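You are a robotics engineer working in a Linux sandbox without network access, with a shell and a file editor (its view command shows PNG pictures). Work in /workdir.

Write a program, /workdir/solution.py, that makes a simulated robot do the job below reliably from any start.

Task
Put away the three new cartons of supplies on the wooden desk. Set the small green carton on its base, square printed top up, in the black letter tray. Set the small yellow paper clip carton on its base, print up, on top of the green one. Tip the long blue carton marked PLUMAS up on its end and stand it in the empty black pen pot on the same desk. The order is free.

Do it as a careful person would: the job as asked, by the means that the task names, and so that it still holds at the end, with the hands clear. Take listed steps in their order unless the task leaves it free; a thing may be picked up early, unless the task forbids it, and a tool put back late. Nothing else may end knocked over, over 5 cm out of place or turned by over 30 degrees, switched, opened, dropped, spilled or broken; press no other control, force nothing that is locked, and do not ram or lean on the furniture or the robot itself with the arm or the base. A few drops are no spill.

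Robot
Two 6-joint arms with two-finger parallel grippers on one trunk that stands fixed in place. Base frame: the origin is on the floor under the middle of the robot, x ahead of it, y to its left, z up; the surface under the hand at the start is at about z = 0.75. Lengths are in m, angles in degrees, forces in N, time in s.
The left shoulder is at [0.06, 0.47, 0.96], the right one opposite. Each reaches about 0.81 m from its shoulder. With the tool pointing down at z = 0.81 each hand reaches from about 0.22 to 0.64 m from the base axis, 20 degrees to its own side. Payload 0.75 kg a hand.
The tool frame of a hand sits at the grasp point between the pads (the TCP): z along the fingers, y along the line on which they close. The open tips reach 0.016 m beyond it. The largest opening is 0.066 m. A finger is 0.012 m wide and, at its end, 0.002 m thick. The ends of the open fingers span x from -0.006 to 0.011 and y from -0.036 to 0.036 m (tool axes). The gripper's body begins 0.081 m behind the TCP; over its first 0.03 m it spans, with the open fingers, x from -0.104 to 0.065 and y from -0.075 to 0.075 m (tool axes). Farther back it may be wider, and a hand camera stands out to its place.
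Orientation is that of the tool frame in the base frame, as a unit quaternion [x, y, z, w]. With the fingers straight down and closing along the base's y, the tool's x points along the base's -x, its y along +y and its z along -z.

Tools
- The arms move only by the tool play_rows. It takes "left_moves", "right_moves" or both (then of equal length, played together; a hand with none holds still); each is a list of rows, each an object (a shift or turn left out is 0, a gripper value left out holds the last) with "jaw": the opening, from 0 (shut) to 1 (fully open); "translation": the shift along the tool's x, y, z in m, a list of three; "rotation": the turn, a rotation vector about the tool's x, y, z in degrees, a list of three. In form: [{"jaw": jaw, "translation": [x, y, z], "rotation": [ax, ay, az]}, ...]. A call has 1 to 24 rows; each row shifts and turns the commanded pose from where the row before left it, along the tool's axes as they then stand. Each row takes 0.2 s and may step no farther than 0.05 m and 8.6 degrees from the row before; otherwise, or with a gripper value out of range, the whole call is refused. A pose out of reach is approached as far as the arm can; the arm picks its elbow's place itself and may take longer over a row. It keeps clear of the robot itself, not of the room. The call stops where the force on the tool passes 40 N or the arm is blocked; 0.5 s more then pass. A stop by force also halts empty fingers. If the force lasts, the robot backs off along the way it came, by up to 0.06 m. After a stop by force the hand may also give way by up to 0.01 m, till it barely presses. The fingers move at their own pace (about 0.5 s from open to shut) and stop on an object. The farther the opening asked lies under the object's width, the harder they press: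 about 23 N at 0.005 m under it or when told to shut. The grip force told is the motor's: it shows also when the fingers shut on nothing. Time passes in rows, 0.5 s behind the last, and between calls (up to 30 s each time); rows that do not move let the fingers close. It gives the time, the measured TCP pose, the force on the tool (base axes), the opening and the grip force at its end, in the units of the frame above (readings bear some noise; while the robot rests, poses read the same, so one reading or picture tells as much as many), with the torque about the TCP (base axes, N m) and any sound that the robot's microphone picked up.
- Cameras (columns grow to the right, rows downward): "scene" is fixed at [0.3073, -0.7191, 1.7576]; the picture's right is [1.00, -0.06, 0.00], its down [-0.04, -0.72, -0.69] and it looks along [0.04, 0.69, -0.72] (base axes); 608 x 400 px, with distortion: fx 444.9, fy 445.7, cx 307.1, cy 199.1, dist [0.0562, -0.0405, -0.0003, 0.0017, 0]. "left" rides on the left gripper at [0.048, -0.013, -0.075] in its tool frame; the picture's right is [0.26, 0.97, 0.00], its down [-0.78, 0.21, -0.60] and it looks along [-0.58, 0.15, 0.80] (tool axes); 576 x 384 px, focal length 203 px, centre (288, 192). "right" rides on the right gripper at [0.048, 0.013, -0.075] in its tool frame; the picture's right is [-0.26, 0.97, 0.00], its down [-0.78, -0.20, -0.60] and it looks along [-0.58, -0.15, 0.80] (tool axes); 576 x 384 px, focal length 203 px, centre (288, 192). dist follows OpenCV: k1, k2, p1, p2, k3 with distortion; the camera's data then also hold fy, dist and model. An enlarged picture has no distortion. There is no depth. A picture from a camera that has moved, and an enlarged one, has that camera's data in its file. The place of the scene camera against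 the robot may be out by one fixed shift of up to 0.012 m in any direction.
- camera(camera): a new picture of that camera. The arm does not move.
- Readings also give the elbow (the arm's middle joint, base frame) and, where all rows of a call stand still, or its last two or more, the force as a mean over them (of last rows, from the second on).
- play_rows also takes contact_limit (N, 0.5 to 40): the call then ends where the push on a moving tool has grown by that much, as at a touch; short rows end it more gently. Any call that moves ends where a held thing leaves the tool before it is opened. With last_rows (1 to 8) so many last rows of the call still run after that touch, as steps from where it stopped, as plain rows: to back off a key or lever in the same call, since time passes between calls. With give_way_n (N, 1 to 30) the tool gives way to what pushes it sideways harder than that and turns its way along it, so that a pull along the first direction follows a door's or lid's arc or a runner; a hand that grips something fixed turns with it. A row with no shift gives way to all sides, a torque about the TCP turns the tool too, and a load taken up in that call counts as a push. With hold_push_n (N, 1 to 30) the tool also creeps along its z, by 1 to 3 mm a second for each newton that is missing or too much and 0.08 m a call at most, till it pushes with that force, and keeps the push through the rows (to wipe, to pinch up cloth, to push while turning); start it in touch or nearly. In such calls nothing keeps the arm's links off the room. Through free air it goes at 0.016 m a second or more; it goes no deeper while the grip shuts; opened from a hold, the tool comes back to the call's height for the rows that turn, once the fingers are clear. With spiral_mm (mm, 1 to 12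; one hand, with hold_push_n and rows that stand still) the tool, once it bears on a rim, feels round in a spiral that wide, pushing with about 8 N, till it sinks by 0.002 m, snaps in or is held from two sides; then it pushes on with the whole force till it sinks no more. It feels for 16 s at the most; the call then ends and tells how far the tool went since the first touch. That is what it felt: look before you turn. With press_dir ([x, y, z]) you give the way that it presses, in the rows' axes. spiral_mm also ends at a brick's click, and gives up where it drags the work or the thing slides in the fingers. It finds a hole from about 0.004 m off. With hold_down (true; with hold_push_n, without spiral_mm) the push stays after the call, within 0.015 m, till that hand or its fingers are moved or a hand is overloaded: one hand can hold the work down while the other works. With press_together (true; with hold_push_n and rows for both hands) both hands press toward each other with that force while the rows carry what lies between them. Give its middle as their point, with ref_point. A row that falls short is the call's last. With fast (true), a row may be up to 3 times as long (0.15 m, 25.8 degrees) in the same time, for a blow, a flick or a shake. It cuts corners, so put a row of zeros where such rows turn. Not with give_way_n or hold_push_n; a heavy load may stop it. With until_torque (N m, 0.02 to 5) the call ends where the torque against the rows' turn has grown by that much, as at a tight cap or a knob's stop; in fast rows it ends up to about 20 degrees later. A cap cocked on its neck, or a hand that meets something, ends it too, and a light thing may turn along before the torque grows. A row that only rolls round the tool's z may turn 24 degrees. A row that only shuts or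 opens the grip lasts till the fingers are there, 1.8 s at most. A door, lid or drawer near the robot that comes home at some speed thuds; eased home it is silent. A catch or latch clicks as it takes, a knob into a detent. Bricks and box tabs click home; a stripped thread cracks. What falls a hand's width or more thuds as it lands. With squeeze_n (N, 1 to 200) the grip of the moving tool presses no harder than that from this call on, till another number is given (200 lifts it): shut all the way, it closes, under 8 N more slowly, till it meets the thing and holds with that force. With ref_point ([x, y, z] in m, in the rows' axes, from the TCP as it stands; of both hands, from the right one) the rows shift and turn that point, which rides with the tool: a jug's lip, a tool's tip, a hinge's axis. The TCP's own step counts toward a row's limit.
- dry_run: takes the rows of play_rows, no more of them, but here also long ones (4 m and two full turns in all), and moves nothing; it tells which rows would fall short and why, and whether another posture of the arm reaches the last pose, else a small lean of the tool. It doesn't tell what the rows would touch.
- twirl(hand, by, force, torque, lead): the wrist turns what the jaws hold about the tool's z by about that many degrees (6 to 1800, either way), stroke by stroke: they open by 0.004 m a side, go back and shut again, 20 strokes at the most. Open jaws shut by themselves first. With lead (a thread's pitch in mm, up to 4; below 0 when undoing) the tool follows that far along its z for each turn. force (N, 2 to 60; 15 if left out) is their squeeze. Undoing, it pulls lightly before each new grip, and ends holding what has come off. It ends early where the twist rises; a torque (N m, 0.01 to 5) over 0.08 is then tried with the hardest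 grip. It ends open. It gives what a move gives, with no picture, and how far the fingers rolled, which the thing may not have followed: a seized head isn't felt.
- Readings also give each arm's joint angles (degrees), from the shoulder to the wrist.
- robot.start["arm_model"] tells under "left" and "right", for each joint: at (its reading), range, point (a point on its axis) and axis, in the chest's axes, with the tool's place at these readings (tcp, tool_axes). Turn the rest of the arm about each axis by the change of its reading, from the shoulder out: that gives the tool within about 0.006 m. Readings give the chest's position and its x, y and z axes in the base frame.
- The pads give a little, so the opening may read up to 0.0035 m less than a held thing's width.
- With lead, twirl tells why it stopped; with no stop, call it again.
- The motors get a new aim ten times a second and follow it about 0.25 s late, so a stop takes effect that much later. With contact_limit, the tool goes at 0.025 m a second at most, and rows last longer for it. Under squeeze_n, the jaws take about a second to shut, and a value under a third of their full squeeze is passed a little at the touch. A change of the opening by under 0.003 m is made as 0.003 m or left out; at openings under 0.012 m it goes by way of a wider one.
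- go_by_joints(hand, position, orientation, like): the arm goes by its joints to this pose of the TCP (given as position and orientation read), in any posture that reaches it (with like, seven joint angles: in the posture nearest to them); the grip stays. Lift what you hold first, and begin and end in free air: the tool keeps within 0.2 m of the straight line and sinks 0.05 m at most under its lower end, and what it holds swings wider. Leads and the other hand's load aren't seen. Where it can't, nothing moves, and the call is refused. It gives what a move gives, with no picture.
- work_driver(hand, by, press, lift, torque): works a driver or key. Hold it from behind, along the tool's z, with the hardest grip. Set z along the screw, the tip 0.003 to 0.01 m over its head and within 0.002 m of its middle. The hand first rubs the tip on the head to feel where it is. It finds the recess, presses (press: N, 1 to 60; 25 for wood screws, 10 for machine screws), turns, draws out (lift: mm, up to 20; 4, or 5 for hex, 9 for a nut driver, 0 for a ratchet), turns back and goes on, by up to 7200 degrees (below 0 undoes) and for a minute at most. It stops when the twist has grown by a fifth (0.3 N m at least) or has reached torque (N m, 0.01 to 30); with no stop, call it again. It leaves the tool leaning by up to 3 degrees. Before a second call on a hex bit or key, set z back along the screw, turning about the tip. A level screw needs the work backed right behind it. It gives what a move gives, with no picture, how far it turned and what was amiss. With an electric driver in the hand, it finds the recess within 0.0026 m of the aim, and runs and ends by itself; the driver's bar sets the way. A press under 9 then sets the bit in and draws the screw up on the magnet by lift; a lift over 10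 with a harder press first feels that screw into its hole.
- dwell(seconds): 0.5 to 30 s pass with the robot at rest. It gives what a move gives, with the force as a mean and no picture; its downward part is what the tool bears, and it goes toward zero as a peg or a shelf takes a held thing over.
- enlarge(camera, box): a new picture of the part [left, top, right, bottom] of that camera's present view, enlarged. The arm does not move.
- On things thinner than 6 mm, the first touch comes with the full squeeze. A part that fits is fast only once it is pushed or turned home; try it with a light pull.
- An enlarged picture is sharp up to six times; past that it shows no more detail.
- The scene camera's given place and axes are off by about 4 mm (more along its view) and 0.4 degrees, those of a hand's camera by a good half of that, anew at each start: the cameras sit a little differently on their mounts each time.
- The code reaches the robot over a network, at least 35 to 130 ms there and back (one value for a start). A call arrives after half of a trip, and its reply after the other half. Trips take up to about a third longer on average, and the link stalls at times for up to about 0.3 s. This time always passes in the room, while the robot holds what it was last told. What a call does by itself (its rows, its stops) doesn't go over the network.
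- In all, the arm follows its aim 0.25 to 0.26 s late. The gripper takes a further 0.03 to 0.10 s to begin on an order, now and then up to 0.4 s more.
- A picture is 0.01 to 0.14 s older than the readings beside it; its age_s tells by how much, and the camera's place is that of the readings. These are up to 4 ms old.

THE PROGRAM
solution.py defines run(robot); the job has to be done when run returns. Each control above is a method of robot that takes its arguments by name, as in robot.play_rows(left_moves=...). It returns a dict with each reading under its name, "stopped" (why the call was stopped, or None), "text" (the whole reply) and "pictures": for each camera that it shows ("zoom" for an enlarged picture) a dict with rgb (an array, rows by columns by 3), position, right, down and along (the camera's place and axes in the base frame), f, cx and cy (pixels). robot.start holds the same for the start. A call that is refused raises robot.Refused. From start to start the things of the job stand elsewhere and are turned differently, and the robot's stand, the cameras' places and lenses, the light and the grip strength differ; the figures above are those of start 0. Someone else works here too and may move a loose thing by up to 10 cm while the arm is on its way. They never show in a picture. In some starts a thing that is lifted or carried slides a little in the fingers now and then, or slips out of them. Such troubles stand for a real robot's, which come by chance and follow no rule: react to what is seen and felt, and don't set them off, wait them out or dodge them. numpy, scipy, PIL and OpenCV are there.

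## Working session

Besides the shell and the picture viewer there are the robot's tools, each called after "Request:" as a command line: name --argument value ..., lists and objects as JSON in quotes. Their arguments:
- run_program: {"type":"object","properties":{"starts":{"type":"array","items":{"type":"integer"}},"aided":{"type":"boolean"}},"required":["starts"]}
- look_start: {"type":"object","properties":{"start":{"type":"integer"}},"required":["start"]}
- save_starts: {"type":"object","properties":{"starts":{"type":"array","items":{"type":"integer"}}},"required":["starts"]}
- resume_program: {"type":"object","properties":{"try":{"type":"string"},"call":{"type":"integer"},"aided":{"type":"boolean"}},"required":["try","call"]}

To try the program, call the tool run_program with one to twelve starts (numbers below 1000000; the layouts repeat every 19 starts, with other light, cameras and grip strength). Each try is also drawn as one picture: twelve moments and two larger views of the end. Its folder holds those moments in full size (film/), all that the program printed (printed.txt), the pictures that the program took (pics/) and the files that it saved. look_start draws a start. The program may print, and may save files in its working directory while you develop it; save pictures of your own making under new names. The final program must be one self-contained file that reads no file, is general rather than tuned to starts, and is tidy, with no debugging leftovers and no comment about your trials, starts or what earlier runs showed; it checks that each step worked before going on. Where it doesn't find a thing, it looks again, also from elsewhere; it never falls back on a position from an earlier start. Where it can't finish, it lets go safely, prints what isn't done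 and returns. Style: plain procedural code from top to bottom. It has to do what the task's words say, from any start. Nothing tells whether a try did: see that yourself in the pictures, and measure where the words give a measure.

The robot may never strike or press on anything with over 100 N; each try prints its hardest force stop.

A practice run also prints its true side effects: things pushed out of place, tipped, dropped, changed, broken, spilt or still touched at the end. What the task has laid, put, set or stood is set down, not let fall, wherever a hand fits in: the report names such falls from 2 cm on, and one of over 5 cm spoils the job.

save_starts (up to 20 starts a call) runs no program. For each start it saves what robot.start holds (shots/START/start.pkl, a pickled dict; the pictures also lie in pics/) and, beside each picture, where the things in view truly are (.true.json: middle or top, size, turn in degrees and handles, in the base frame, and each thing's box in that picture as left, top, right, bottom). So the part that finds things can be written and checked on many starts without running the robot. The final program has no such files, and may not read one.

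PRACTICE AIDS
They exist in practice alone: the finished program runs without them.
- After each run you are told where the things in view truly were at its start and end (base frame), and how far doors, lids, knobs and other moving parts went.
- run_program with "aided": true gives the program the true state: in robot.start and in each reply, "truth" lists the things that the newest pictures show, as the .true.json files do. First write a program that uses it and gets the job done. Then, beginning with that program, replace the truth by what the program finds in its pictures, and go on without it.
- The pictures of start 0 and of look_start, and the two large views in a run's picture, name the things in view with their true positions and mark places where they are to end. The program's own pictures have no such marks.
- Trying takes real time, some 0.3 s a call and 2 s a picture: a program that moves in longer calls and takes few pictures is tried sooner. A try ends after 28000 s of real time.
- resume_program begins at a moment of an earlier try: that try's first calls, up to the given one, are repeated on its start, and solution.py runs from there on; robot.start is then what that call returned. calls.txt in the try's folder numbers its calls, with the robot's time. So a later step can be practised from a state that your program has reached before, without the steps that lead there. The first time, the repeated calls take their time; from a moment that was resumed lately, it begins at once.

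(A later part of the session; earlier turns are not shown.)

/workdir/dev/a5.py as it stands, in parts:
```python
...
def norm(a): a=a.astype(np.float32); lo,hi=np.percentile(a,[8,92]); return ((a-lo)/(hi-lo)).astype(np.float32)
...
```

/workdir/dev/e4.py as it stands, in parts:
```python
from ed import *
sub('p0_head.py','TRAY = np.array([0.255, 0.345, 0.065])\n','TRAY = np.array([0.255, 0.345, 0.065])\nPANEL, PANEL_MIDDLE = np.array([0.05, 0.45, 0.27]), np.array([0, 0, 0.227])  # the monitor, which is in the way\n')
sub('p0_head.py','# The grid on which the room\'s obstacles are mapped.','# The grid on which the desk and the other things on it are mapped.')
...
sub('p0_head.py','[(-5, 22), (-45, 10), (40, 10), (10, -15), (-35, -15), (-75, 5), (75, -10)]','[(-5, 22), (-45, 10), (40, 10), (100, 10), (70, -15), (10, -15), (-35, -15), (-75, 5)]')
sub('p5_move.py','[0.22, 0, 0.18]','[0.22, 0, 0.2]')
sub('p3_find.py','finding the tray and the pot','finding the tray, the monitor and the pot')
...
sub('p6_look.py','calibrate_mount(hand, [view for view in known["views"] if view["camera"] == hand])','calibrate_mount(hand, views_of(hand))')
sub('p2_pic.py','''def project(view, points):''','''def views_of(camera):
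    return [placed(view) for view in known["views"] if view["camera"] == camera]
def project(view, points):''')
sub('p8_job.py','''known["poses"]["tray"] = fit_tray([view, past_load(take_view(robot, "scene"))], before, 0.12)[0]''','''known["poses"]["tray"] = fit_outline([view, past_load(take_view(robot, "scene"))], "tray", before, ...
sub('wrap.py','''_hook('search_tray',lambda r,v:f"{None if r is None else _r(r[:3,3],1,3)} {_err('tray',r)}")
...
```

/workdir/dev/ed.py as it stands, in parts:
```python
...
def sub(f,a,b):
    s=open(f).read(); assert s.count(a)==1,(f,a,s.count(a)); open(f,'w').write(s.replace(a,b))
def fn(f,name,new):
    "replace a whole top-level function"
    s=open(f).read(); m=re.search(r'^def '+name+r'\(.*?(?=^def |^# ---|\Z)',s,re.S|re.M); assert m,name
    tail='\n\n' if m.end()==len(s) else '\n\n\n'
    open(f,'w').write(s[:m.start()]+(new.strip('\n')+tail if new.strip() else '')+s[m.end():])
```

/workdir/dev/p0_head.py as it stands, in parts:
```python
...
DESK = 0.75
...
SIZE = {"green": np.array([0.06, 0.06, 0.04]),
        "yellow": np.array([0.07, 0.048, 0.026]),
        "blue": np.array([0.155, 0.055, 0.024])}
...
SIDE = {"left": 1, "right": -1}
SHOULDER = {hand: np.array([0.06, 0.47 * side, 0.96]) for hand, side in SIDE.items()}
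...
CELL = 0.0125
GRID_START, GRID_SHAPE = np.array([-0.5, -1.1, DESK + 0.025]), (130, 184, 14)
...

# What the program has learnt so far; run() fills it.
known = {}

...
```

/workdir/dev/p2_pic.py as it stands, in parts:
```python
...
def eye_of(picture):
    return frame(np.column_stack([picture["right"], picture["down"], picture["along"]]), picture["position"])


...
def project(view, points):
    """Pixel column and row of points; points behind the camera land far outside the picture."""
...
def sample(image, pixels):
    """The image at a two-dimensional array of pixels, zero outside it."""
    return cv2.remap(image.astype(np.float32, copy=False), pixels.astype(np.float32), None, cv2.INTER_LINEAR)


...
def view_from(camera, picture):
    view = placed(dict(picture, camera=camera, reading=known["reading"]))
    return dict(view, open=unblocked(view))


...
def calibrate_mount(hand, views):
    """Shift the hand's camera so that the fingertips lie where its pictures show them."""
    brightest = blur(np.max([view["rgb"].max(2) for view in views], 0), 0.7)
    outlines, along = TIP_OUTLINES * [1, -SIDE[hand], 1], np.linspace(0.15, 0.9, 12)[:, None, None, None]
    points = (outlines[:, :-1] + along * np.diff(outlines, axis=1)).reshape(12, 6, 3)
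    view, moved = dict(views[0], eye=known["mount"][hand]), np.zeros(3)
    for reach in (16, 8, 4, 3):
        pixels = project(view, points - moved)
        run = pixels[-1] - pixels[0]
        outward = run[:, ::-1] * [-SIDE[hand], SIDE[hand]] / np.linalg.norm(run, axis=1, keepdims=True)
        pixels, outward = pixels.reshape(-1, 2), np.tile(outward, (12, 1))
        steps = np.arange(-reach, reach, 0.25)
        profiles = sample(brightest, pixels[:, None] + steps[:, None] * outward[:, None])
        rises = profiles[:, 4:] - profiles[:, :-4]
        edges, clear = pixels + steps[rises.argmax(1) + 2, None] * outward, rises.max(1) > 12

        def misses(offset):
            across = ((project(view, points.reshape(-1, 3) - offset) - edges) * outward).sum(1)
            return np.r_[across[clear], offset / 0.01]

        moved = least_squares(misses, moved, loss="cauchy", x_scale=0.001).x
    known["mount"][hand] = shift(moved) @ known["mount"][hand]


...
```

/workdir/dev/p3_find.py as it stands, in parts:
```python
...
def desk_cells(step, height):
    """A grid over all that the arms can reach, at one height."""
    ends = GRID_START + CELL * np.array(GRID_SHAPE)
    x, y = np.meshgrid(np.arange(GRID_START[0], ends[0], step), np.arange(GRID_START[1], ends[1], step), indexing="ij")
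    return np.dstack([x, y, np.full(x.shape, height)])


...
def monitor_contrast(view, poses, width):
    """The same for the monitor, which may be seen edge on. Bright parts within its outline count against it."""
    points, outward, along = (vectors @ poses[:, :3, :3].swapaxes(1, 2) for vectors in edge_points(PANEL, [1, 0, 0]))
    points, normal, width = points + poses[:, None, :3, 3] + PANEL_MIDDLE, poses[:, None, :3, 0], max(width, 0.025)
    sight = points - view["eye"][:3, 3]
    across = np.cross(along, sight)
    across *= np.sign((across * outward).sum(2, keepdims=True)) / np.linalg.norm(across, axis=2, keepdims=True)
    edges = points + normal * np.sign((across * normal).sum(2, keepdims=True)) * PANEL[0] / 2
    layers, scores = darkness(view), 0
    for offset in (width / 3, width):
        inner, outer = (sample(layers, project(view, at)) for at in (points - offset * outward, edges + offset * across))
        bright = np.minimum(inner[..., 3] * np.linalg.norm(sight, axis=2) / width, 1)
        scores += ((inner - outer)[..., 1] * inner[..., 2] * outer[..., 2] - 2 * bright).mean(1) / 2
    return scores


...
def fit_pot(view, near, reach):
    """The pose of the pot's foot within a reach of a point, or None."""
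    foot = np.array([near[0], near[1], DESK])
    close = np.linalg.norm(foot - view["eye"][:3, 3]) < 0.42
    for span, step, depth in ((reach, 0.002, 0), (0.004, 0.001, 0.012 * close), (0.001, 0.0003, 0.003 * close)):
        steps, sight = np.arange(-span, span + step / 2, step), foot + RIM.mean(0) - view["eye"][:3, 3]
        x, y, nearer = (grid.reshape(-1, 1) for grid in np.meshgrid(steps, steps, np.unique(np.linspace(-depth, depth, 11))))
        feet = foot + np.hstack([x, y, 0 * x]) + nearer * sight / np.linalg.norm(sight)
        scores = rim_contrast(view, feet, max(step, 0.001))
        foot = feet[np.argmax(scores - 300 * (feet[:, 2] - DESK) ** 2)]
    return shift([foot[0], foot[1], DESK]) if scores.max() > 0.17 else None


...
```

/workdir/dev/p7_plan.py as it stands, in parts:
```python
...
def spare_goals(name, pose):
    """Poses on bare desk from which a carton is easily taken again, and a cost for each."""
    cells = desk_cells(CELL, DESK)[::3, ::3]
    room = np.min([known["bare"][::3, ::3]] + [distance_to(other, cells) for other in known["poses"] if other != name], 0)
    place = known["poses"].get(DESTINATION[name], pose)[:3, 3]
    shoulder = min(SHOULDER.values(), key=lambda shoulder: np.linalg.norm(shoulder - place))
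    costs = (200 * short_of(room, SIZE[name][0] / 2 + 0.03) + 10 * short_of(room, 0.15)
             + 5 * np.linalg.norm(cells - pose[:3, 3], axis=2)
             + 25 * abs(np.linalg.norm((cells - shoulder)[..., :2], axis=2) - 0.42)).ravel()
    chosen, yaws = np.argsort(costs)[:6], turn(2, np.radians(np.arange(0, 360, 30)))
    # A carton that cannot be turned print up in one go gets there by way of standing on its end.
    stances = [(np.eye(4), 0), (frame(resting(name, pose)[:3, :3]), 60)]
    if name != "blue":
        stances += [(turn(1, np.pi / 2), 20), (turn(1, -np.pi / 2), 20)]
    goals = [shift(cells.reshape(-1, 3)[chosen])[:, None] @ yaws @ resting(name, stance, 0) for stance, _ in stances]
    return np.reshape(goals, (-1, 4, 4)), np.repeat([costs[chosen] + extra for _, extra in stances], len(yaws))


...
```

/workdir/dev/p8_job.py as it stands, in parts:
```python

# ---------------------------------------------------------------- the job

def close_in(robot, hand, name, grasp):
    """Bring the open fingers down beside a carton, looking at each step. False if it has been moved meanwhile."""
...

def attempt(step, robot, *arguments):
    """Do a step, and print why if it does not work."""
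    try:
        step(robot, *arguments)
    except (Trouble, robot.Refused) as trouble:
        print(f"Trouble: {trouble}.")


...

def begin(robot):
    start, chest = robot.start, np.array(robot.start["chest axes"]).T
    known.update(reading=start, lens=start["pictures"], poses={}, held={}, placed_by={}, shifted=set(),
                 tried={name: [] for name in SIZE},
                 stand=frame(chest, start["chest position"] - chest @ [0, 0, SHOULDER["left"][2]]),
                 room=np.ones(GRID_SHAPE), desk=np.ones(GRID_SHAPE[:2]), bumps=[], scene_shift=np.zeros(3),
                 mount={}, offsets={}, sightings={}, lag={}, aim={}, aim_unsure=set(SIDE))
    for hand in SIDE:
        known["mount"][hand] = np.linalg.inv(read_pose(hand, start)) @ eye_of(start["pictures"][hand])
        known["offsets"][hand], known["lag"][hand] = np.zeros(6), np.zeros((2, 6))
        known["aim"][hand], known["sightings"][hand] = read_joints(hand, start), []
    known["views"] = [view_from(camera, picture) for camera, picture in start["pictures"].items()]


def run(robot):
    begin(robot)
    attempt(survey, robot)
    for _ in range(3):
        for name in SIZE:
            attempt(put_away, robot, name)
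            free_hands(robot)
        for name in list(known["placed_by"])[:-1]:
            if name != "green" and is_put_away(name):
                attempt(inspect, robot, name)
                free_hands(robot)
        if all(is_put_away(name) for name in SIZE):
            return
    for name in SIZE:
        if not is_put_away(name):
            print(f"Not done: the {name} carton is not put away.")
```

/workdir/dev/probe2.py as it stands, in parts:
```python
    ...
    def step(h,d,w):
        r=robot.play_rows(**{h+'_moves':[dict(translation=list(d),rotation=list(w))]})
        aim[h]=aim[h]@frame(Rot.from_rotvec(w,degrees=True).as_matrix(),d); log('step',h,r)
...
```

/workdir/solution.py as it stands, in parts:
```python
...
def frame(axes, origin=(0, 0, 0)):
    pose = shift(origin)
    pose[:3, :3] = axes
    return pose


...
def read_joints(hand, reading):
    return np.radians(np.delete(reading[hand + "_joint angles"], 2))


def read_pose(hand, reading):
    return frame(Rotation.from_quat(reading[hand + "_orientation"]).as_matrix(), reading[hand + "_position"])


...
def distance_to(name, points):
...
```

Request:
run_program --starts '[51,52,53,54,56,57,59,64,65,69,74,77]' --aided true

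```text
start 51: the program ran to its end; ended at 221 s after 136 calls; force stops 0; side effects: none; picture: runs/016_start51/film.png
truly, at the start (base frame, m): eyelet box middle [0.339, -0.178, 0.77], turned 141.0 degrees; letter tray middle [0.678, -0.319, 0.782], turned -4.0 degrees; paper clip box middle [0.443, -0.314, 0.763], turned -81.0 degrees; pen box middle [0.565, 0.349, 0.762], turned 87.0 degrees; pen pot middle [0.769, 0.249, 0.799], turned -125.0 degrees; notepad middle [0.46, 0.06, 0.754], turned -11.0 degrees
truly, at the end (base frame, m): eyelet box middle [0.666, -0.314, 0.774], turned 176.0 degrees; letter tray middle [0.678, -0.319, 0.783], turned -4.0 degrees; paper clip box middle [0.667, -0.315, 0.807], turned -4.0 degrees; pen box middle [0.77, 0.247, 0.831], turned 85.0 degrees; pen pot middle [0.769, 0.249, 0.799], turned -125.0 degrees; computer mouse middle [0.445, 0.41, 0.769], turned -99.0 degrees
truly, parts that move: desk phone zero key slides from 0 (shut) to 2 (open) mm: -0 at the start, -0 to -0 on the way, -0 at the end; desk phone nine key slides from 0 (shut) to 2 (open) mm: -0 at the start, -0 to -0 on the way, -0 at the end; print computer print key slides from 0 (shut) to 3 (open) mm: -0 at the start, -0 to -0 on the way, -0 at the end

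start 52: the program ran to its end; ended at 235 s after 139 calls; force stops 0; side effects: none; picture: runs/016_start52/film.png
truly, at the start (base frame, m): eyelet box middle [0.467, -0.359, 0.77], turned 85.0 degrees; letter tray middle [0.731, -0.414, 0.782], turned 89.0 degrees; paper clip box middle [0.328, -0.332, 0.763], turned -34.0 degrees; pen box middle [0.603, 0.371, 0.762], turned 110.0 degrees; pen pot middle [0.742, 0.254, 0.799], turned -164.0 degrees; notepad middle [0.401, 0.022, 0.754], turned -7.0 degrees; desk phone zero key middle [0.614, 0.008, 0.788], slid to -0.0 (shut 0.0, open 0.002); handset middle [0.661, 0.102, 0.816], turned -96.0 degrees; desk phone nine key middle [0.631, -0.014, 0.794], slid to -0.0 (shut 0.0, open 0.002); computer mouse middle [0.36, 0.37, 0.769], turned -95.0 degrees; desk phone middle [0.66, 0.038, 0.793], turned -97.0 degrees
truly, at the end (base frame, m): eyelet box middle [0.662, -0.415, 0.774], turned 102.0 degrees; letter tray middle [0.731, -0.414, 0.783], turned 89.0 degrees; paper clip box middle [0.664, -0.417, 0.807], turned -168.0 degrees; pen box middle [0.747, 0.256, 0.831], turned -137.0 degrees; pen pot middle [0.742, 0.254, 0.799], turned -164.0 degrees; computer mouse middle [0.36, 0.37, 0.769], turned -95.0 degrees
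truly, parts that move: desk phone zero key slides from 0 (shut) to 2 (open) mm: -0 at the start, -0 to -0 on the way, -0 at the end; desk phone nine key slides from 0 (shut) to 2 (open) mm: -0 at the start, -0 to -0 on the way, -0 at the end

start 53: the program ran to its end; ended at 221 s after 134 calls; force stops 0; side effects: none; picture: runs/016_start53/film.png
truly, at the start (base frame, m): eyelet box middle [0.265, -0.219, 0.77], turned 114.0 degrees; letter tray middle [0.635, -0.462, 0.782], turned 136.0 degrees; paper clip box middle [0.349, -0.486, 0.763], turned 101.0 degrees; pen box middle [0.573, 0.385, 0.762], turned 13.0 degrees; pen pot middle [0.73, 0.362, 0.799], turned 105.0 degrees; notepad middle [0.358, 0.038, 0.754], turned -13.0 degrees; desk phone zero key middle [0.569, 0.001, 0.788], slid to -0.0 (shut 0.0, open 0.002); desk phone nine key middle [0.583, -0.022, 0.794], slid to -0.0 (shut 0.0, open 0.002); handset middle [0.625, 0.09, 0.816], turned -102.0 degrees; desk phone middle [0.617, 0.026, 0.793], turned -103.0 degrees; computer mouse middle [0.354, 0.389, 0.769], turned -101.0 degrees
truly, at the end (base frame, m): eyelet box middle [0.657, -0.459, 0.774], turned 14.0 degrees; letter tray middle [0.635, -0.462, 0.783], turned 136.0 degrees; paper clip box middle [0.657, -0.461, 0.807], turned -166.0 degrees; pen box middle [0.732, 0.361, 0.831], turned -60.0 degrees; pen pot middle [0.73, 0.362, 0.799], turned 105.0 degrees; computer mouse middle [0.354, 0.389, 0.769], turned -101.0 degrees; print computer middle [0.48, 0.753, 0.931], turned -93.0 degrees
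truly, parts that move: desk phone zero key slides from 0 (shut) to 2 (open) mm: -0 at the start, -0 to -0 on the way, -0 at the end; desk phone nine key slides from 0 (shut) to 2 (open) mm: -0 at the start, -0 to -0 on the way, -0 at the end; print computer print key slides from 0 (shut) to 3 (open) mm: -0 at the start, -0 to -0 on the way, -0 at the end; print computer power switch turns from 0 (shut) to 50 (open) degrees: -0 at the start, -0 to -0 on the way, -0 at the end

start 54: the program ran to its end; ended at 231 s after 140 calls; force stops 0; side effects: none; picture: runs/016_start54/film.png
truly, at the start (base frame, m): eyelet box middle [0.272, -0.145, 0.77], turned -133.0 degrees; letter tray middle [0.64, -0.332, 0.782], turned 101.0 degrees; paper clip box middle [0.374, -0.381, 0.763], turned -30.0 degrees; pen box middle [0.504, 0.423, 0.762], turned -54.0 degrees; pen pot middle [0.763, 0.29, 0.799], turned 133.0 degrees; notepad middle [0.334, 0.094, 0.754], turned -15.0 degrees; desk phone zero key middle [0.543, 0.049, 0.788], slid to -0.0 (shut 0.0, open 0.002); desk phone nine key middle [0.557, 0.025, 0.794], slid to -0.0 (shut 0.0, open 0.002); handset middle [0.603, 0.136, 0.816], turned -105.0 degrees; desk phone middle [0.593, 0.073, 0.793], turned -105.0 degrees; computer mouse middle [0.343, 0.444, 0.769], turned -103.0 degrees
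truly, at the end (base frame, m): eyelet box middle [0.654, -0.334, 0.774], turned 41.0 degrees; letter tray middle [0.64, -0.332, 0.783], turned 101.0 degrees; paper clip box middle [0.65, -0.337, 0.807], turned -139.0 degrees; pen box middle [0.763, 0.292, 0.831], turned 143.0 degrees; pen pot middle [0.763, 0.29, 0.799], turned 133.0 degrees; computer mouse middle [0.343, 0.444, 0.769], turned -103.0 degrees
truly, parts that move: desk phone zero key slides from 0 (shut) to 2 (open) mm: -0 at the start, -0 to -0 on the way, -0 at the end; desk phone nine key slides from 0 (shut) to 2 (open) mm: -0 at the start, -0 to -0 on the way, -0 at the end; print computer print key slides from 0 (shut) to 3 (open) mm: -0 at the start, -0 to -0 on the way, -0 at the end

start 56: the program ran to its end; ended at 219 s after 134 calls; force stops 0; side effects: none; picture: runs/016_start56/film.png
truly, at the start (base frame, m): eyelet box middle [0.287, -0.168, 0.77], turned -47.0 degrees; letter tray middle [0.707, -0.253, 0.782], turned -6.0 degrees; paper clip box middle [0.267, -0.337, 0.763], turned 30.0 degrees; pen box middle [0.524, 0.475, 0.762], turned -120.0 degrees; pen pot middle [0.806, 0.457, 0.799], turned -122.0 degrees; notepad middle [0.374, 0.152, 0.754], turned -10.0 degrees; desk phone nine key middle [0.601, 0.102, 0.794], slid to -0.0 (shut 0.0, open 0.002); desk phone zero key middle [0.586, 0.125, 0.788], slid to -0.0 (shut 0.0, open 0.002)
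truly, at the end (base frame, m): eyelet box middle [0.66, -0.321, 0.774], turned 84.0 degrees; letter tray middle [0.707, -0.253, 0.783], turned -6.0 degrees; paper clip box middle [0.661, -0.32, 0.807], turned 175.0 degrees; pen box middle [0.808, 0.456, 0.831], turned 89.0 degrees; pen pot middle [0.806, 0.457, 0.799], turned -122.0 degrees; computer mouse middle [0.353, 0.502, 0.769], turned -98.0 degrees
truly, parts that move: desk phone nine key slides from 0 (shut) to 2 (open) mm: -0 at the start, -0 to -0 on the way, -0 at the end; desk phone zero key slides from 0 (shut) to 2 (open) mm: -0 at the start, -0 to -0 on the way, -0 at the end; top desk pedestal drawer slides from 0 (shut) to 405 (open) mm: 0 at the start, 0 to 0 on the way, 0 at the end; print computer print key slides from 0 (shut) to 3 (open) mm: -0 at the start, -0 to -0 on the way, -0 at the end

start 57: the program ran to its end; ended at 231 s after 137 calls; force stops 0; side effects: none; picture: runs/016_start57/film.png
truly, at the start (base frame, m): eyelet box middle [0.231, -0.086, 0.77], turned 67.0 degrees; letter tray middle [0.649, -0.272, 0.782], turned -13.0 degrees; paper clip box middle [0.356, -0.248, 0.763], turned -1.0 degrees; pen box middle [0.379, 0.376, 0.762], turned 9.0 degrees; pen pot middle [0.652, 0.409, 0.799], turned 12.0 degrees; notepad middle [0.34, 0.132, 0.754], turned -13.0 degrees; desk phone zero key middle [0.55, 0.094, 0.788], slid to -0.0 (shut 0.0, open 0.002); desk phone nine key middle [0.565, 0.07, 0.794], slid to -0.0 (shut 0.0, open 0.002); handset middle [0.607, 0.182, 0.816], turned -103.0 degrees; desk phone middle [0.599, 0.119, 0.793], turned -103.0 degrees; computer mouse middle [0.338, 0.483, 0.769], turned -101.0 degrees
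truly, at the end (base frame, m): eyelet box middle [0.66, -0.308, 0.774], turned -60.0 degrees; letter tray middle [0.649, -0.272, 0.783], turned -13.0 degrees; paper clip box middle [0.662, -0.308, 0.807], turned -150.0 degrees; pen box middle [0.654, 0.414, 0.831], turned 49.0 degrees; pen pot middle [0.652, 0.409, 0.799], turned 12.0 degrees; computer mouse middle [0.338, 0.483, 0.769], turned -101.0 degrees
truly, parts that move: desk phone zero key slides from 0 (shut) to 2 (open) mm: -0 at the start, -0 to -0 on the way, -0 at the end; desk phone nine key slides from 0 (shut) to 2 (open) mm: -0 at the start, -0 to -0 on the way, -0 at the end; print computer print key slides from 0 (shut) to 3 (open) mm: -0 at the start, -0 to -0 on the way, -0 at the end

start 59: the program ran to its end; ended at 218 s after 138 calls; force stops 0; side effects: none; picture: runs/016_start59/film.png
truly, at the start (base frame, m): eyelet box middle [0.383, -0.117, 0.77], turned 15.0 degrees; letter tray middle [0.695, -0.296, 0.782], turned 45.0 degrees; paper clip box middle [0.323, -0.283, 0.763], turned -47.0 degrees; pen box middle [0.421, 0.407, 0.762], turned 175.0 degrees; pen pot middle [0.741, 0.468, 0.799], turned 62.0 degrees; notepad middle [0.398, 0.172, 0.754], turned -9.0 degrees; desk phone zero key middle [0.611, 0.148, 0.788], slid to -0.0 (shut 0.0, open 0.002); desk phone nine key middle [0.627, 0.126, 0.794], slid to -0.0 (shut 0.0, open 0.002); handset middle [0.661, 0.24, 0.816], turned -99.0 degrees; desk phone middle [0.658, 0.176, 0.793], turned -99.0 degrees
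truly, at the end (base frame, m): eyelet box middle [0.663, -0.281, 0.774], turned -45.0 degrees; letter tray middle [0.695, -0.296, 0.783], turned 45.0 degrees; paper clip box middle [0.666, -0.282, 0.807], turned -135.0 degrees; pen box middle [0.743, 0.468, 0.831], turned 107.0 degrees; pen pot middle [0.741, 0.468, 0.799], turned 62.0 degrees; computer mouse middle [0.372, 0.522, 0.769], turned -97.0 degrees
truly, parts that move: desk phone zero key slides from 0 (shut) to 2 (open) mm: -0 at the start, -0 to -0 on the way, -0 at the end; desk phone nine key slides from 0 (shut) to 2 (open) mm: -0 at the start, -0 to -0 on the way, -0 at the end; print computer print key slides from 0 (shut) to 3 (open) mm: -0 at the start, -0 to -0 on the way, -0 at the end

start 64: the program ran to its end; ended at 225 s after 135 calls; force stops 0; side effects: none; picture: runs/016_start64/film.png
truly, at the start (base frame, m): eyelet box middle [0.337, -0.124, 0.77], turned -157.0 degrees; letter tray middle [0.656, -0.307, 0.782], turned -121.0 degrees; paper clip box middle [0.36, -0.215, 0.763], turned 72.0 degrees; pen box middle [0.39, 0.39, 0.762], turned 159.0 degrees; pen pot middle [0.769, 0.37, 0.799], turned 9.0 degrees; notepad middle [0.35, 0.149, 0.754], turned -6.0 degrees; desk phone zero key middle [0.564, 0.136, 0.788], slid to -0.0 (shut 0.0, open 0.002); desk phone nine key middle [0.581, 0.115, 0.794], slid to -0.0 (shut 0.0, open 0.002); handset middle [0.61, 0.231, 0.816], turned -96.0 degrees; desk phone middle [0.61, 0.167, 0.793], turned -96.0 degrees
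truly, at the end (base frame, m): eyelet box middle [0.669, -0.304, 0.774], turned -92.0 degrees; letter tray middle [0.656, -0.307, 0.783], turned -121.0 degrees; paper clip box middle [0.672, -0.305, 0.807], turned 179.0 degrees; pen box middle [0.769, 0.37, 0.831], turned -151.0 degrees; pen pot middle [0.769, 0.37, 0.799], turned 9.0 degrees; computer mouse middle [0.306, 0.497, 0.769], turned -94.0 degrees
truly, parts that move: desk phone zero key slides from 0 (shut) to 2 (open) mm: -0 at the start, -0 to -0 on the way, -0 at the end; desk phone nine key slides from 0 (shut) to 2 (open) mm: -0 at the start, -0 to -0 on the way, -0 at the end

start 65: the program ran to its end; ended at 251 s after 155 calls; force stops 0; side effects: none; picture: runs/016_start65/film.png
truly, at the start (base frame, m): eyelet box middle [0.457, 0.053, 0.77], turned 58.0 degrees; letter tray middle [0.678, 0.267, 0.782], turned -143.0 degrees; paper clip box middle [0.353, -0.071, 0.763], turned 169.0 degrees; pen box middle [0.176, 0.718, 0.762], turned 13.0 degrees; pen pot middle [0.336, 0.833, 0.799], turned -165.0 degrees; notepad middle [0.185, 0.356, 0.754], turned 29.0 degrees; handset middle [0.351, 0.571, 0.816], turned -61.0 degrees; desk phone zero key middle [0.368, 0.468, 0.788], slid to -0.0 (shut 0.0, open 0.002); desk phone nine key middle [0.394, 0.46, 0.794], slid to -0.0 (shut 0.0, open 0.002); desk phone middle [0.388, 0.519, 0.793], turned -61.0 degrees; computer mouse middle [-0.05, 0.614, 0.769], turned -57.0 degrees
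truly, at the end (base frame, m): eyelet box middle [0.672, 0.294, 0.774], turned 158.0 degrees; letter tray middle [0.679, 0.267, 0.783], turned -143.0 degrees; paper clip box middle [0.673, 0.294, 0.807], turned 159.0 degrees; pen box middle [0.336, 0.833, 0.831], turned -59.0 degrees; pen pot middle [0.336, 0.833, 0.799], turned -165.0 degrees; handset middle [0.351, 0.571, 0.816], turned -61.0 degrees; desk phone middle [0.388, 0.519, 0.793], turned -61.0 degrees; notepad middle [0.185, 0.356, 0.754], turned 29.0 degrees
truly, parts that move: desk phone zero key slides from 0 (shut) to 2 (open) mm: -0 at the start, -0 to -0 on the way, -0 at the end; desk phone nine key slides from 0 (shut) to 2 (open) mm: -0 at the start, -0 to -0 on the way, -0 at the end; top desk pedestal drawer slides from 0 (shut) to 405 (open) mm: 0 at the start, 0 to 0 on the way, 0 at the end; middle desk pedestal drawer slides from 0 (shut) to 405 (open) mm: 0 at the start, 0 to 0 on the way, 0 at the end
Trouble: the left arm was stopped: stopped in row 8 (left hand): the held thing left the tool; the commanded pose is now the measured one.

start 69: the program ran to its end; ended at 236 s after 139 calls; force stops 0; side effects: none; picture: runs/016_start69/film.png
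truly, at the start (base frame, m): eyelet box middle [0.299, 0.117, 0.77], turned 129.0 degrees; letter tray middle [0.728, 0.275, 0.782], turned 68.0 degrees; paper clip box middle [0.489, 0.023, 0.763], turned 92.0 degrees; pen box middle [0.073, 0.639, 0.762], turned -71.0 degrees; pen pot middle [0.108, 0.793, 0.799], turned -58.0 degrees; handset middle [0.301, 0.588, 0.816], turned -49.0 degrees; desk phone zero key middle [0.338, 0.49, 0.788], slid to -0.0 (shut 0.0, open 0.002); notepad middle [0.182, 0.343, 0.754], turned 41.0 degrees; desk phone nine key middle [0.366, 0.487, 0.794], slid to -0.0 (shut 0.0, open 0.002); desk phone middle [0.347, 0.544, 0.793], turned -49.0 degrees
truly, at the end (base frame, m): eyelet box middle [0.655, 0.302, 0.774], turned -126.0 degrees; letter tray middle [0.728, 0.275, 0.783], turned 68.0 degrees; paper clip box middle [0.661, 0.302, 0.807], turned 144.0 degrees; pen box middle [0.107, 0.792, 0.831], turned 138.0 degrees; pen pot middle [0.108, 0.793, 0.799], turned -58.0 degrees; handset middle [0.301, 0.588, 0.816], turned -49.0 degrees; desk phone middle [0.347, 0.544, 0.793], turned -49.0 degrees; notepad middle [0.182, 0.343, 0.754], turned 41.0 degrees
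truly, parts that move: desk phone zero key slides from 0 (shut) to 2 (open) mm: -0 at the start, -0 to -0 on the way, -0 at the end; desk phone nine key slides from 0 (shut) to 2 (open) mm: -0 at the start, -0 to -0 on the way, -0 at the end; top desk pedestal drawer slides from 0 (shut) to 405 (open) mm: 0 at the start, 0 to 0 on the way, 0 at the end; middle desk pedestal drawer slides from 0 (shut) to 405 (open) mm: 0 at the start, 0 to 0 on the way, 0 at the end; print computer print key slides from 0 (shut) to 3 (open) mm: -0 at the start, -0 to -0 on the way, -0 at the end

start 74: the program ran to its end; ended at 249 s after 150 calls; force stops 0; side effects: none; picture: runs/016_start74/film.png
truly, at the start (base frame, m): eyelet box middle [0.46, 0.191, 0.77], turned 43.0 degrees; letter tray middle [0.771, 0.348, 0.782], turned 32.0 degrees; paper clip box middle [0.401, 0.104, 0.763], turned 180.0 degrees; pen box middle [0.075, 0.704, 0.762], turned -31.0 degrees; pen pot middle [0.25, 0.874, 0.799], turned 175.0 degrees; notepad middle [0.196, 0.367, 0.754], turned 40.0 degrees; desk phone zero key middle [0.354, 0.511, 0.788], slid to -0.0 (shut 0.0, open 0.002); handset middle [0.319, 0.609, 0.816], turned -50.0 degrees; desk phone nine key middle [0.382, 0.507, 0.794], slid to -0.0 (shut 0.0, open 0.002); desk phone middle [0.365, 0.564, 0.793], turned -50.0 degrees; computer mouse middle [-0.082, 0.569, 0.769], turned -48.0 degrees
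truly, at the end (base frame, m): eyelet box middle [0.696, 0.394, 0.774], turned -148.0 degrees; letter tray middle [0.771, 0.348, 0.783], turned 32.0 degrees; paper clip box middle [0.702, 0.391, 0.807], turned -147.0 degrees; pen box middle [0.254, 0.874, 0.831], turned 137.0 degrees; pen pot middle [0.25, 0.874, 0.799], turned 175.0 degrees; handset middle [0.319, 0.609, 0.816], turned -50.0 degrees; desk phone zero key middle [0.354, 0.511, 0.788], slid to -0.0 (shut 0.0, open 0.002); desk phone nine key middle [0.382, 0.507, 0.794], slid to -0.0 (shut 0.0, open 0.002); desk phone middle [0.365, 0.564, 0.793], turned -50.0 degrees; notepad middle [0.196, 0.367, 0.754], turned 40.0 degrees
truly, parts that move: desk phone zero key slides from 0 (shut) to 2 (open) mm: -0 at the start, -0 to -0 on the way, -0 at the end; desk phone nine key slides from 0 (shut) to 2 (open) mm: -0 at the start, -0 to -0 on the way, -0 at the end; top desk pedestal drawer slides from 0 (shut) to 405 (open) mm: 0 at the start, 0 to 0 on the way, 0 at the end; middle desk pedestal drawer slides from 0 (shut) to 405 (open) mm: 0 at the start, 0 to 0 on the way, 0 at the end

start 77: the program ran to its end; ended at 239 s after 139 calls; force stops 0; side effects: none; picture: runs/016_start77/film.png
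truly, at the start (base frame, m): eyelet box middle [0.302, -0.283, 0.77], turned -70.0 degrees; letter tray middle [0.698, -0.33, 0.782], turned 89.0 degrees; paper clip box middle [0.251, -0.515, 0.763], turned 148.0 degrees; pen box middle [0.591, 0.169, 0.762], turned 73.0 degrees; pen pot middle [0.752, 0.212, 0.799], turned -179.0 degrees; notepad middle [0.365, -0.052, 0.754], turned -13.0 degrees; desk phone zero key middle [0.576, -0.089, 0.788], slid to -0.0 (shut 0.0, open 0.002); desk phone nine key middle [0.59, -0.113, 0.794], slid to -0.0 (shut 0.0, open 0.002); handset middle [0.633, -0.001, 0.816], turned -103.0 degrees; computer mouse middle [0.363, 0.299, 0.769], turned -101.0 degrees; desk phone middle [0.625, -0.065, 0.793], turned -103.0 degrees
truly, at the end (base frame, m): eyelet box middle [0.669, -0.326, 0.774], turned -167.0 degrees; letter tray middle [0.698, -0.33, 0.783], turned 89.0 degrees; paper clip box middle [0.667, -0.325, 0.807], turned 29.0 degrees; pen box middle [0.753, 0.21, 0.831], turned -145.0 degrees; pen pot middle [0.752, 0.212, 0.799], turned -179.0 degrees; computer mouse middle [0.363, 0.299, 0.769], turned -101.0 degrees
truly, parts that move: desk phone zero key slides from 0 (shut) to 2 (open) mm: -0 at the start, -0 to -0 on the way, -0 at the end; desk phone nine key slides from 0 (shut) to 2 (open) mm: -0 at the start, -0 to -0 on the way, -0 at the end; print computer print key slides from 0 (shut) to 3 (open) mm: -0 at the start, -0 to -0 on the way, -0 at the end
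```

```bash
cd /workdir/dev; python3 audit.py '016_*' | sed 's/[0-9]*:clipboard[^|]*|\? *//g' | cut -c1-300; for d in ../runs/016_*; do echo -n "$(basename $d|cut -c10-): "; grep -oE "(ease_off|set_jaw) d.*" $d/trace.txt | sed 's/ease_off d /E/;s/set_jaw d /J/;s/\.[0-9]//g;s/ //g;s/-0/0/g' | tr '\n' ' '; grep -o "FOOT.*" $d/trace.txt | sed 's/FOOT r //;s/\.. z .*//' | tr '\n' ' '; echo; done; python3 clear.py '01[56]_*' | cut -c1-200
```

```text
016_start51 
016_start52 32:G [36,-80,0] t0 | 58:rel G [0,0,-3] t-1 | 130:rel B [2,1,0] t-1
016_start53 38:grip G [3,2,0] t0
016_start54 65:Y [24,-46,0] t0 | 88:G [3,1,0] t0
016_start56 
016_start57 57:rel G [0,0,-3] t0 | 88:G [2,0,0] t0 | 128:rel B [2,1,0] t-1
016_start59 43:grip G [-2,0,0] t0 | 76:grip Y [-2,-1,0] t0 | 129:rel B [2,1,0] t-1
016_start64 
016_start65 46:grip G [2,-2,0] t0 | 78:STOP [0.348,-0.065,0.763] t0
016_start69 
016_start74 59:grip G [-2,2,0] t0 | 107:rel Y [0,0,-3] t0
016_start77 
51: E[0,0,0] J[0,0,0] E[0,0,0] J[0,0,0] E[0,-1,0] J[0,0,0] 31 31 31 
52: E[1,0,2] J[1,0,0] E[0,0,0] J[0,0,0] E[0,0,0] J[0,0,0] 31 31 32 
53: E[0,0,0] J[0,0,0] E[0,0,0] J[0,0,0] E[0,0,0] J[0,0,0] 30 32 31 
54: E[0,0,0] J[0,-1,0] E[0,0,1] J[0,-1,0] E[0,0,0] J[0,0,0] 30 32 31 
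56: E[0,0,0] J[0,0,0] E[1,0,0] J[0,-1,0] E[0,0,0] J[0,0,0] 32 32 32 
57: E[1,0,2] J[0,0,0] E[0,0,0] J[0,0,0] E[0,0,0] J[0,0,0] 31 30 31 
59: E[0,0,0] J[0,0,0] E[0,0,0] J[0,0,0] E[0,0,0] J[0,1,-1] 31 30 30 
64: E[0,0,0] J[-1,0,0] E[0,0,0] J[0,0,0] E[0,0,0] J[0,0,0] 32 31 30 
65: E[0,0,0] J[-2,1,-3] J[0,0,0] E[0,0,1] J[0,0,0] E[0,0,0] J[-1,1,0] 30 30 30 
69: E[0,0,0] J[0,0,0] E[0,0,0] J[0,0,0] E[0,0,0] J[0,0,0] 30 31 32 
74: E[0,0,0] J[-1,0,0] E[2,0,3] J[0,1,0] E[0,0,0] J[0,0,0] 31 31 31 
77: E[0,0,0] J[1,0,0] E[0,0,0] J[0,0,0] E[0,0,0] J[1,0,1] 30 31 31 
015_start41 pot 21@129b9 tray 22@58b0 mon 26@131b9
015_start42 pot -4@122b3 tray 18@54b8
015_start43 pot 23@131b11 tray 21@73b3 mon 14@131b27
015_start44 phone 18@92b0 pot 9@124b11 tray 17@54b8
015_start45 phone 29@111b8 pot 19@133b1 tray 23@93b9
015_start46 phone 29@66b9 pot 24@127b9
015_start47 pot 16@234b9 tray 23@48b0
015_start48 pot 12@131b2 tray 24@71b6
015_start49 phone 15@133b17 pot 17@157b9
015_start50 phone 14@91b13 pot 11@160b2 tray 5@69b8
015_start55 phone 28@72b9 pot 7@132b3 tray 4@68b19
015_start58 pot 23@147b9 tray 24@54b17
016_start51 pot 22@128b11 tray 10@57b8
016_start52 pot 9@131b3 mouse 24@133b9
016_start53 pot 21@125b1 tray 26@72b4
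016_start54 pot 12@132b2 tray 14@75b12
016_start56 pot 7@126b2 tray 23@55b3 mon 26@111b22 mouse 26@128b9
016_start57 pot 19@129b2 mon 7@129b15 mouse 28@111b12
016_start59 pot 23@130b9 tray 12@59b8
016_start64 pot 22@127b11
016_start65 phone 15@82b11 pot 18@147b2
016_start69 phone 15@130b22 pot 13@130b2 tray 18@63b8
016_start74 pot 16@142b13 tray 15@75b19
016_start77 pot 17@126b9
```

```bash
cd /workdir/dev; python3 build.py; awk 'length>120{print FILENAME":"FNR": "length}' p[0-9]_*.py; cat > lint.py <<'E'
import ast,collections
src=open('/workdir/dev/sol.py').read(); t=ast.parse(src)
loads=collections.Counter(n.id for n in ast.walk(t) if isinstance(n,ast.Name) and isinstance(n.ctx,ast.Load))
order={}
for n in t.body:
    names=[n.name] if isinstance(n,(ast.FunctionDef,ast.ClassDef)) else [a.asname or a.name for a in n.names] if isinstance(n,(ast.Import,ast.ImportFrom)) else [x.id for tg in getattr(n,'targets',[]) for x in ast.walk(tg) if isinstance(x,ast.Name)]
    for m in names:
        order.setdefault(m,n.lineno)
        if not loads[m]: print('unused',m)
for f in t.body:
    if isinstance(f,ast.FunctionDef):
        st={n.id for n in ast.walk(f) if isinstance(n,ast.Name) and isinstance(n.ctx,ast.Store)}|{a.arg for n in ast.walk(f) if isinstance(n,ast.arguments) for a in n.args}
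        ld={n.id for n in ast.walk(f) if isinstance(n,ast.Name) and isinstance(n.ctx,ast.Load)}
        if st-ld-{'_'}: print(f.name,'unused local',st-ld-{'_'})
        if st&set(order): print(f.name,'shadows',st&set(order))
        fw=[m for m in ld-st if order.get(m,0)>f.lineno]
        if fw: print(f.name,'uses later',fw)
        import builtins
        un=[m for m in ld-st if m not in order and not hasattr(builtins,m) and m not in {n.name for n in ast.walk(f) if isinstance(n,ast.FunctionDef)}]
        if un: print(f.name,'UNDEFINED',un)
print(len(src.split('\n')),'lines')
E
python3 lint.py; sed -n 38,60p sol.py
```

```text
p3_find.py:236: 121
p3_find.py:312: 125
p7_plan.py:51: 122
calibrate_mount shadows {'run'}
travel uses later ['holds']
survey uses later ['look_around']
sight_carton uses later ['levelled']
sight_destination uses later ['plan_set_down', 'goals_for']
pick_up uses later ['lift_clear', 'let_go']
set_down uses later ['lift_clear']
move_carton uses later ['set_aside']
put_away uses later ['attempt', 'free_hands']
set_aside_by_feel uses later ['let_go']
attempt UNDEFINED ['arguments', 'trouble']
1777 lines
OUTLINE = np.vstack([CORNERS, CORNERS * [0.33, 1, 1]])

# How light the prints are in red light, in cells of about 2 mm: the top, a long side and a short side.
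SHADES = ".,:-=+*%#@"
PRINT_ART = {
    "green": """
        ..............................
        ..............................
        ..:,..:..,.,,.................
        ..++--++==-==--...............
        .,+=+=++++=*++=...............
        ..............................
        ..............................
        ..............................
        ..............................
        ...,,............,...,,..,,...
        ..-@@+..-@+@=@=.*@..*@@-=@@+..
        ..%#%@..-@+@=@=.*@.,@*#*%#%#..
        ..%%+@,.-@+@=@=.*@.,@=#%%@-:..
        ..%%+@,.-@+@=@=.*@.,@=#%:#@:..
        ..%%+@+#-@+@=@=.*@.,@=#%,-@#..
        ..%%+@+@-@+@=@=.*@.,@=#%%%+@..
        ..*@##=@%@=@=@%**@*=@#@**###..
```

```bash
cd /workdir/dev; mkdir -p bak4; cp p[0-9]_*.py bak4/; mv p6_look.py p7_look.py; mv p7_plan.py p6_plan.py; python3 - <<'E'
from ed import *
import re
def reorder(f,names):
    s=open(f).read(); i=s.index('\ndef ')+1; head=s[:i]
    parts={re.match(r'def (\w+)',p)[1]:p.rstrip('\n') for p in re.split(r'^(?=def )',s[i:],flags=re.M) if p}
    assert set(parts)==set(names),set(parts)^set(names)
    open(f,'w').write(head+'\n\n\n'.join(parts[n] for n in names)+'\n\n')
def names(f): return re.findall(r'^def (\w+)',open(f).read(),re.M)
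def before(f,a,b):
    n=names(f); n.remove(a); n.insert(n.index(b),a); reorder(f,n)
before('p5_move.py','holds','load_of')
before('p7_look.py','look_around','survey')
reorder('p8_job.py','lift_clear release let_go close_in pick_up carry_over carry_to_destination line_up set_down set_aside set_aside_by_feel attempt free_hands is_put_away move_carton put_away inspect begin run'.split())
sub('p8_job.py','# ---------------------------------------------------------------- the job\n','# ---------------------------------------------------------------- handling a carton\n')
sub('p8_job.py','def attempt(','# ---------------------------------------------------------------- the job\n\ndef attempt(')
sub('p8_job.py','''    """Do a step, and print why if it does not work."""
    try:
        step(robot, *arguments)
    except (Trouble, robot.Refused) as trouble:''','''    """Do a step. Whatever keeps it from working is printed, so that the caller can still free the hands."""
    try:
        step(robot, *arguments)
    except Exception as trouble:''')
sub('p8_job.py','''        for name in list(known["placed_by"])[:-1]:''','''        # The last carton has just been seen in its place, and the yellow one vouches for the green one under it.
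        for name in list(known["placed_by"])[:-1]:''')
sub('p8_job.py','''def begin(robot):
''','''def begin(robot):
    """Start from what the robot tells of itself, knowing nothing of the room."""
''')
sub('p2_pic.py','''        run = pixels[-1] - pixels[0]
        outward = run[:, ::-1] * [-SIDE[hand], SIDE[hand]] / np.linalg.norm(run, axis=1, keepdims=True)''','''        lines = pixels[-1] - pixels[0]
        outward = lines[:, ::-1] * [-SIDE[hand], SIDE[hand]] / np.linalg.norm(lines, axis=1, keepdims=True)''')
sub('p3_find.py','''        inner, outer = (sample(layers, project(view, at)) for at in (points - offset * outward, edges + offset * across))
''','''        inner = sample(layers, project(view, points - offset * outward))
        outer = sample(layers, project(view, edges + offset * across))
''')
sub('p3_find.py','''        x, y, nearer = (grid.reshape(-1, 1) for grid in np.meshgrid(steps, steps, np.unique(np.linspace(-depth, depth, 11))))
''','''        depths = np.unique(np.linspace(-depth, depth, 11))
        x, y, nearer = (grid.reshape(-1, 1) for grid in np.meshgrid(steps, steps, depths))
''')
sub('p6_plan.py','''    cells = desk_cells(CELL, DESK)[::3, ::3]
    room = np.min([known["bare"][::3, ::3]] + [distance_to(other, cells) for other in known["poses"] if other != name], 0)
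''','''    cells, others = desk_cells(CELL, DESK)[::3, ::3], set(known["poses"]) - {name}
    room = np.min([known["bare"][::3, ::3]] + [distance_to(other, cells) for other in others], 0)
''')
sub('p0_head.py','''# What the program has learnt so far; run() fills it.
''','''# What the program has learnt so far; begin() sets it up.
''')
fn('p8_job.py','begin','''def begin(robot):
    """Start from what the robot tells of itself, knowing nothing of the room."""
    start, chest = robot.start, np.array(robot.start["chest axes"]).T
    known.update(
        reading=start,  # the latest readings
        lens=start["pictures"],  # each camera's data
        stand=frame(chest, start["chest position"] - chest @ [0, 0, SHOULDER["left"][2]]),  # the robot's own frame
        scene_shift=np.zeros(3),  # how far the scene camera is from its given place
        mount={hand: np.linalg.inv(read_pose(hand, start)) @ eye_of(start["pictures"][hand]) for hand in SIDE},
        offsets={hand: np.zeros(6) for hand in SIDE},  # how far the joints stand from their readings
        sightings={hand: [] for hand in SIDE},  # the cartons seen, from which those offsets are found
        aim={hand: read_joints(hand, start) for hand in SIDE},  # the posture that the motors were last told
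        aim_unsure=set(SIDE),  # the arms for which that is only a guess
        lag={hand: np.zeros((2, 6)) for hand in SIDE},  # how far each joint falls short, either way
        poses={},  # the things found that are not in a hand
        held={},  # for each hand its carton, and that carton's pose in the tool's frame
        placed_by={},  # for each carton that has been put away, the hand that did it
        shifted=set(),  # the cartons that have been set aside for a better grasp
        tried={name: [] for name in SIZE},  # the grasps tried so far
        desk=np.ones(GRID_SHAPE[:2]),  # how far each cell lies inside the desk's outline
        bare=np.zeros(GRID_SHAPE[:2]),  # how far each cell lies inside bare wood
        room=np.ones(GRID_SHAPE),  # how far each cell is from the other things on the desk
        bumps=[])  # where an arm has met something unseen
    known["views"] = [view_from(camera, picture) for camera, picture in start["pictures"].items()]
''')
E
python3 build.py final; python3 lint.py; awk 'length>120' ../solution.py | wc -l; grep -n -B3 -A2 "^# -----" ../solution.py | grep -c .; python3 - <<'E'
import re
s=open('/workdir/solution.py').read()
print([m.start() for m in re.finditer(r'\n\n\n\n',s)], [s[m.start()-30:m.end()+30] for m in re.finditer(r'[^\n]\n\n?(def |# ----)',s) if '-----' not in s[m.start()-90:m.start()]])
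E
tail -22 ../solution.py; cp ../solution.py final_v1.py
```

```text
unused run
attempt UNDEFINED ['trouble', 'arguments']
1794 lines
0
76
[] []
        room=np.ones(GRID_SHAPE),  # how far each cell is from the other things on the desk
        bumps=[])  # where an arm has met something unseen
    known["views"] = [view_from(camera, picture) for camera, picture in start["pictures"].items()]


def run(robot):
    begin(robot)
    attempt(survey, robot)
    for _ in range(3):
        for name in SIZE:
            attempt(put_away, robot, name)
            free_hands(robot)
        # The last carton has just been seen in its place, and the yellow one vouches for the green one under it.
        for name in list(known["placed_by"])[:-1]:
            if name != "green" and is_put_away(name):
                attempt(inspect, robot, name)
                free_hands(robot)
        if all(is_put_away(name) for name in SIZE):
            return
    for name in SIZE:
        if not is_put_away(name):
            print(f"Not done: the {name} carton is not put away.")
```

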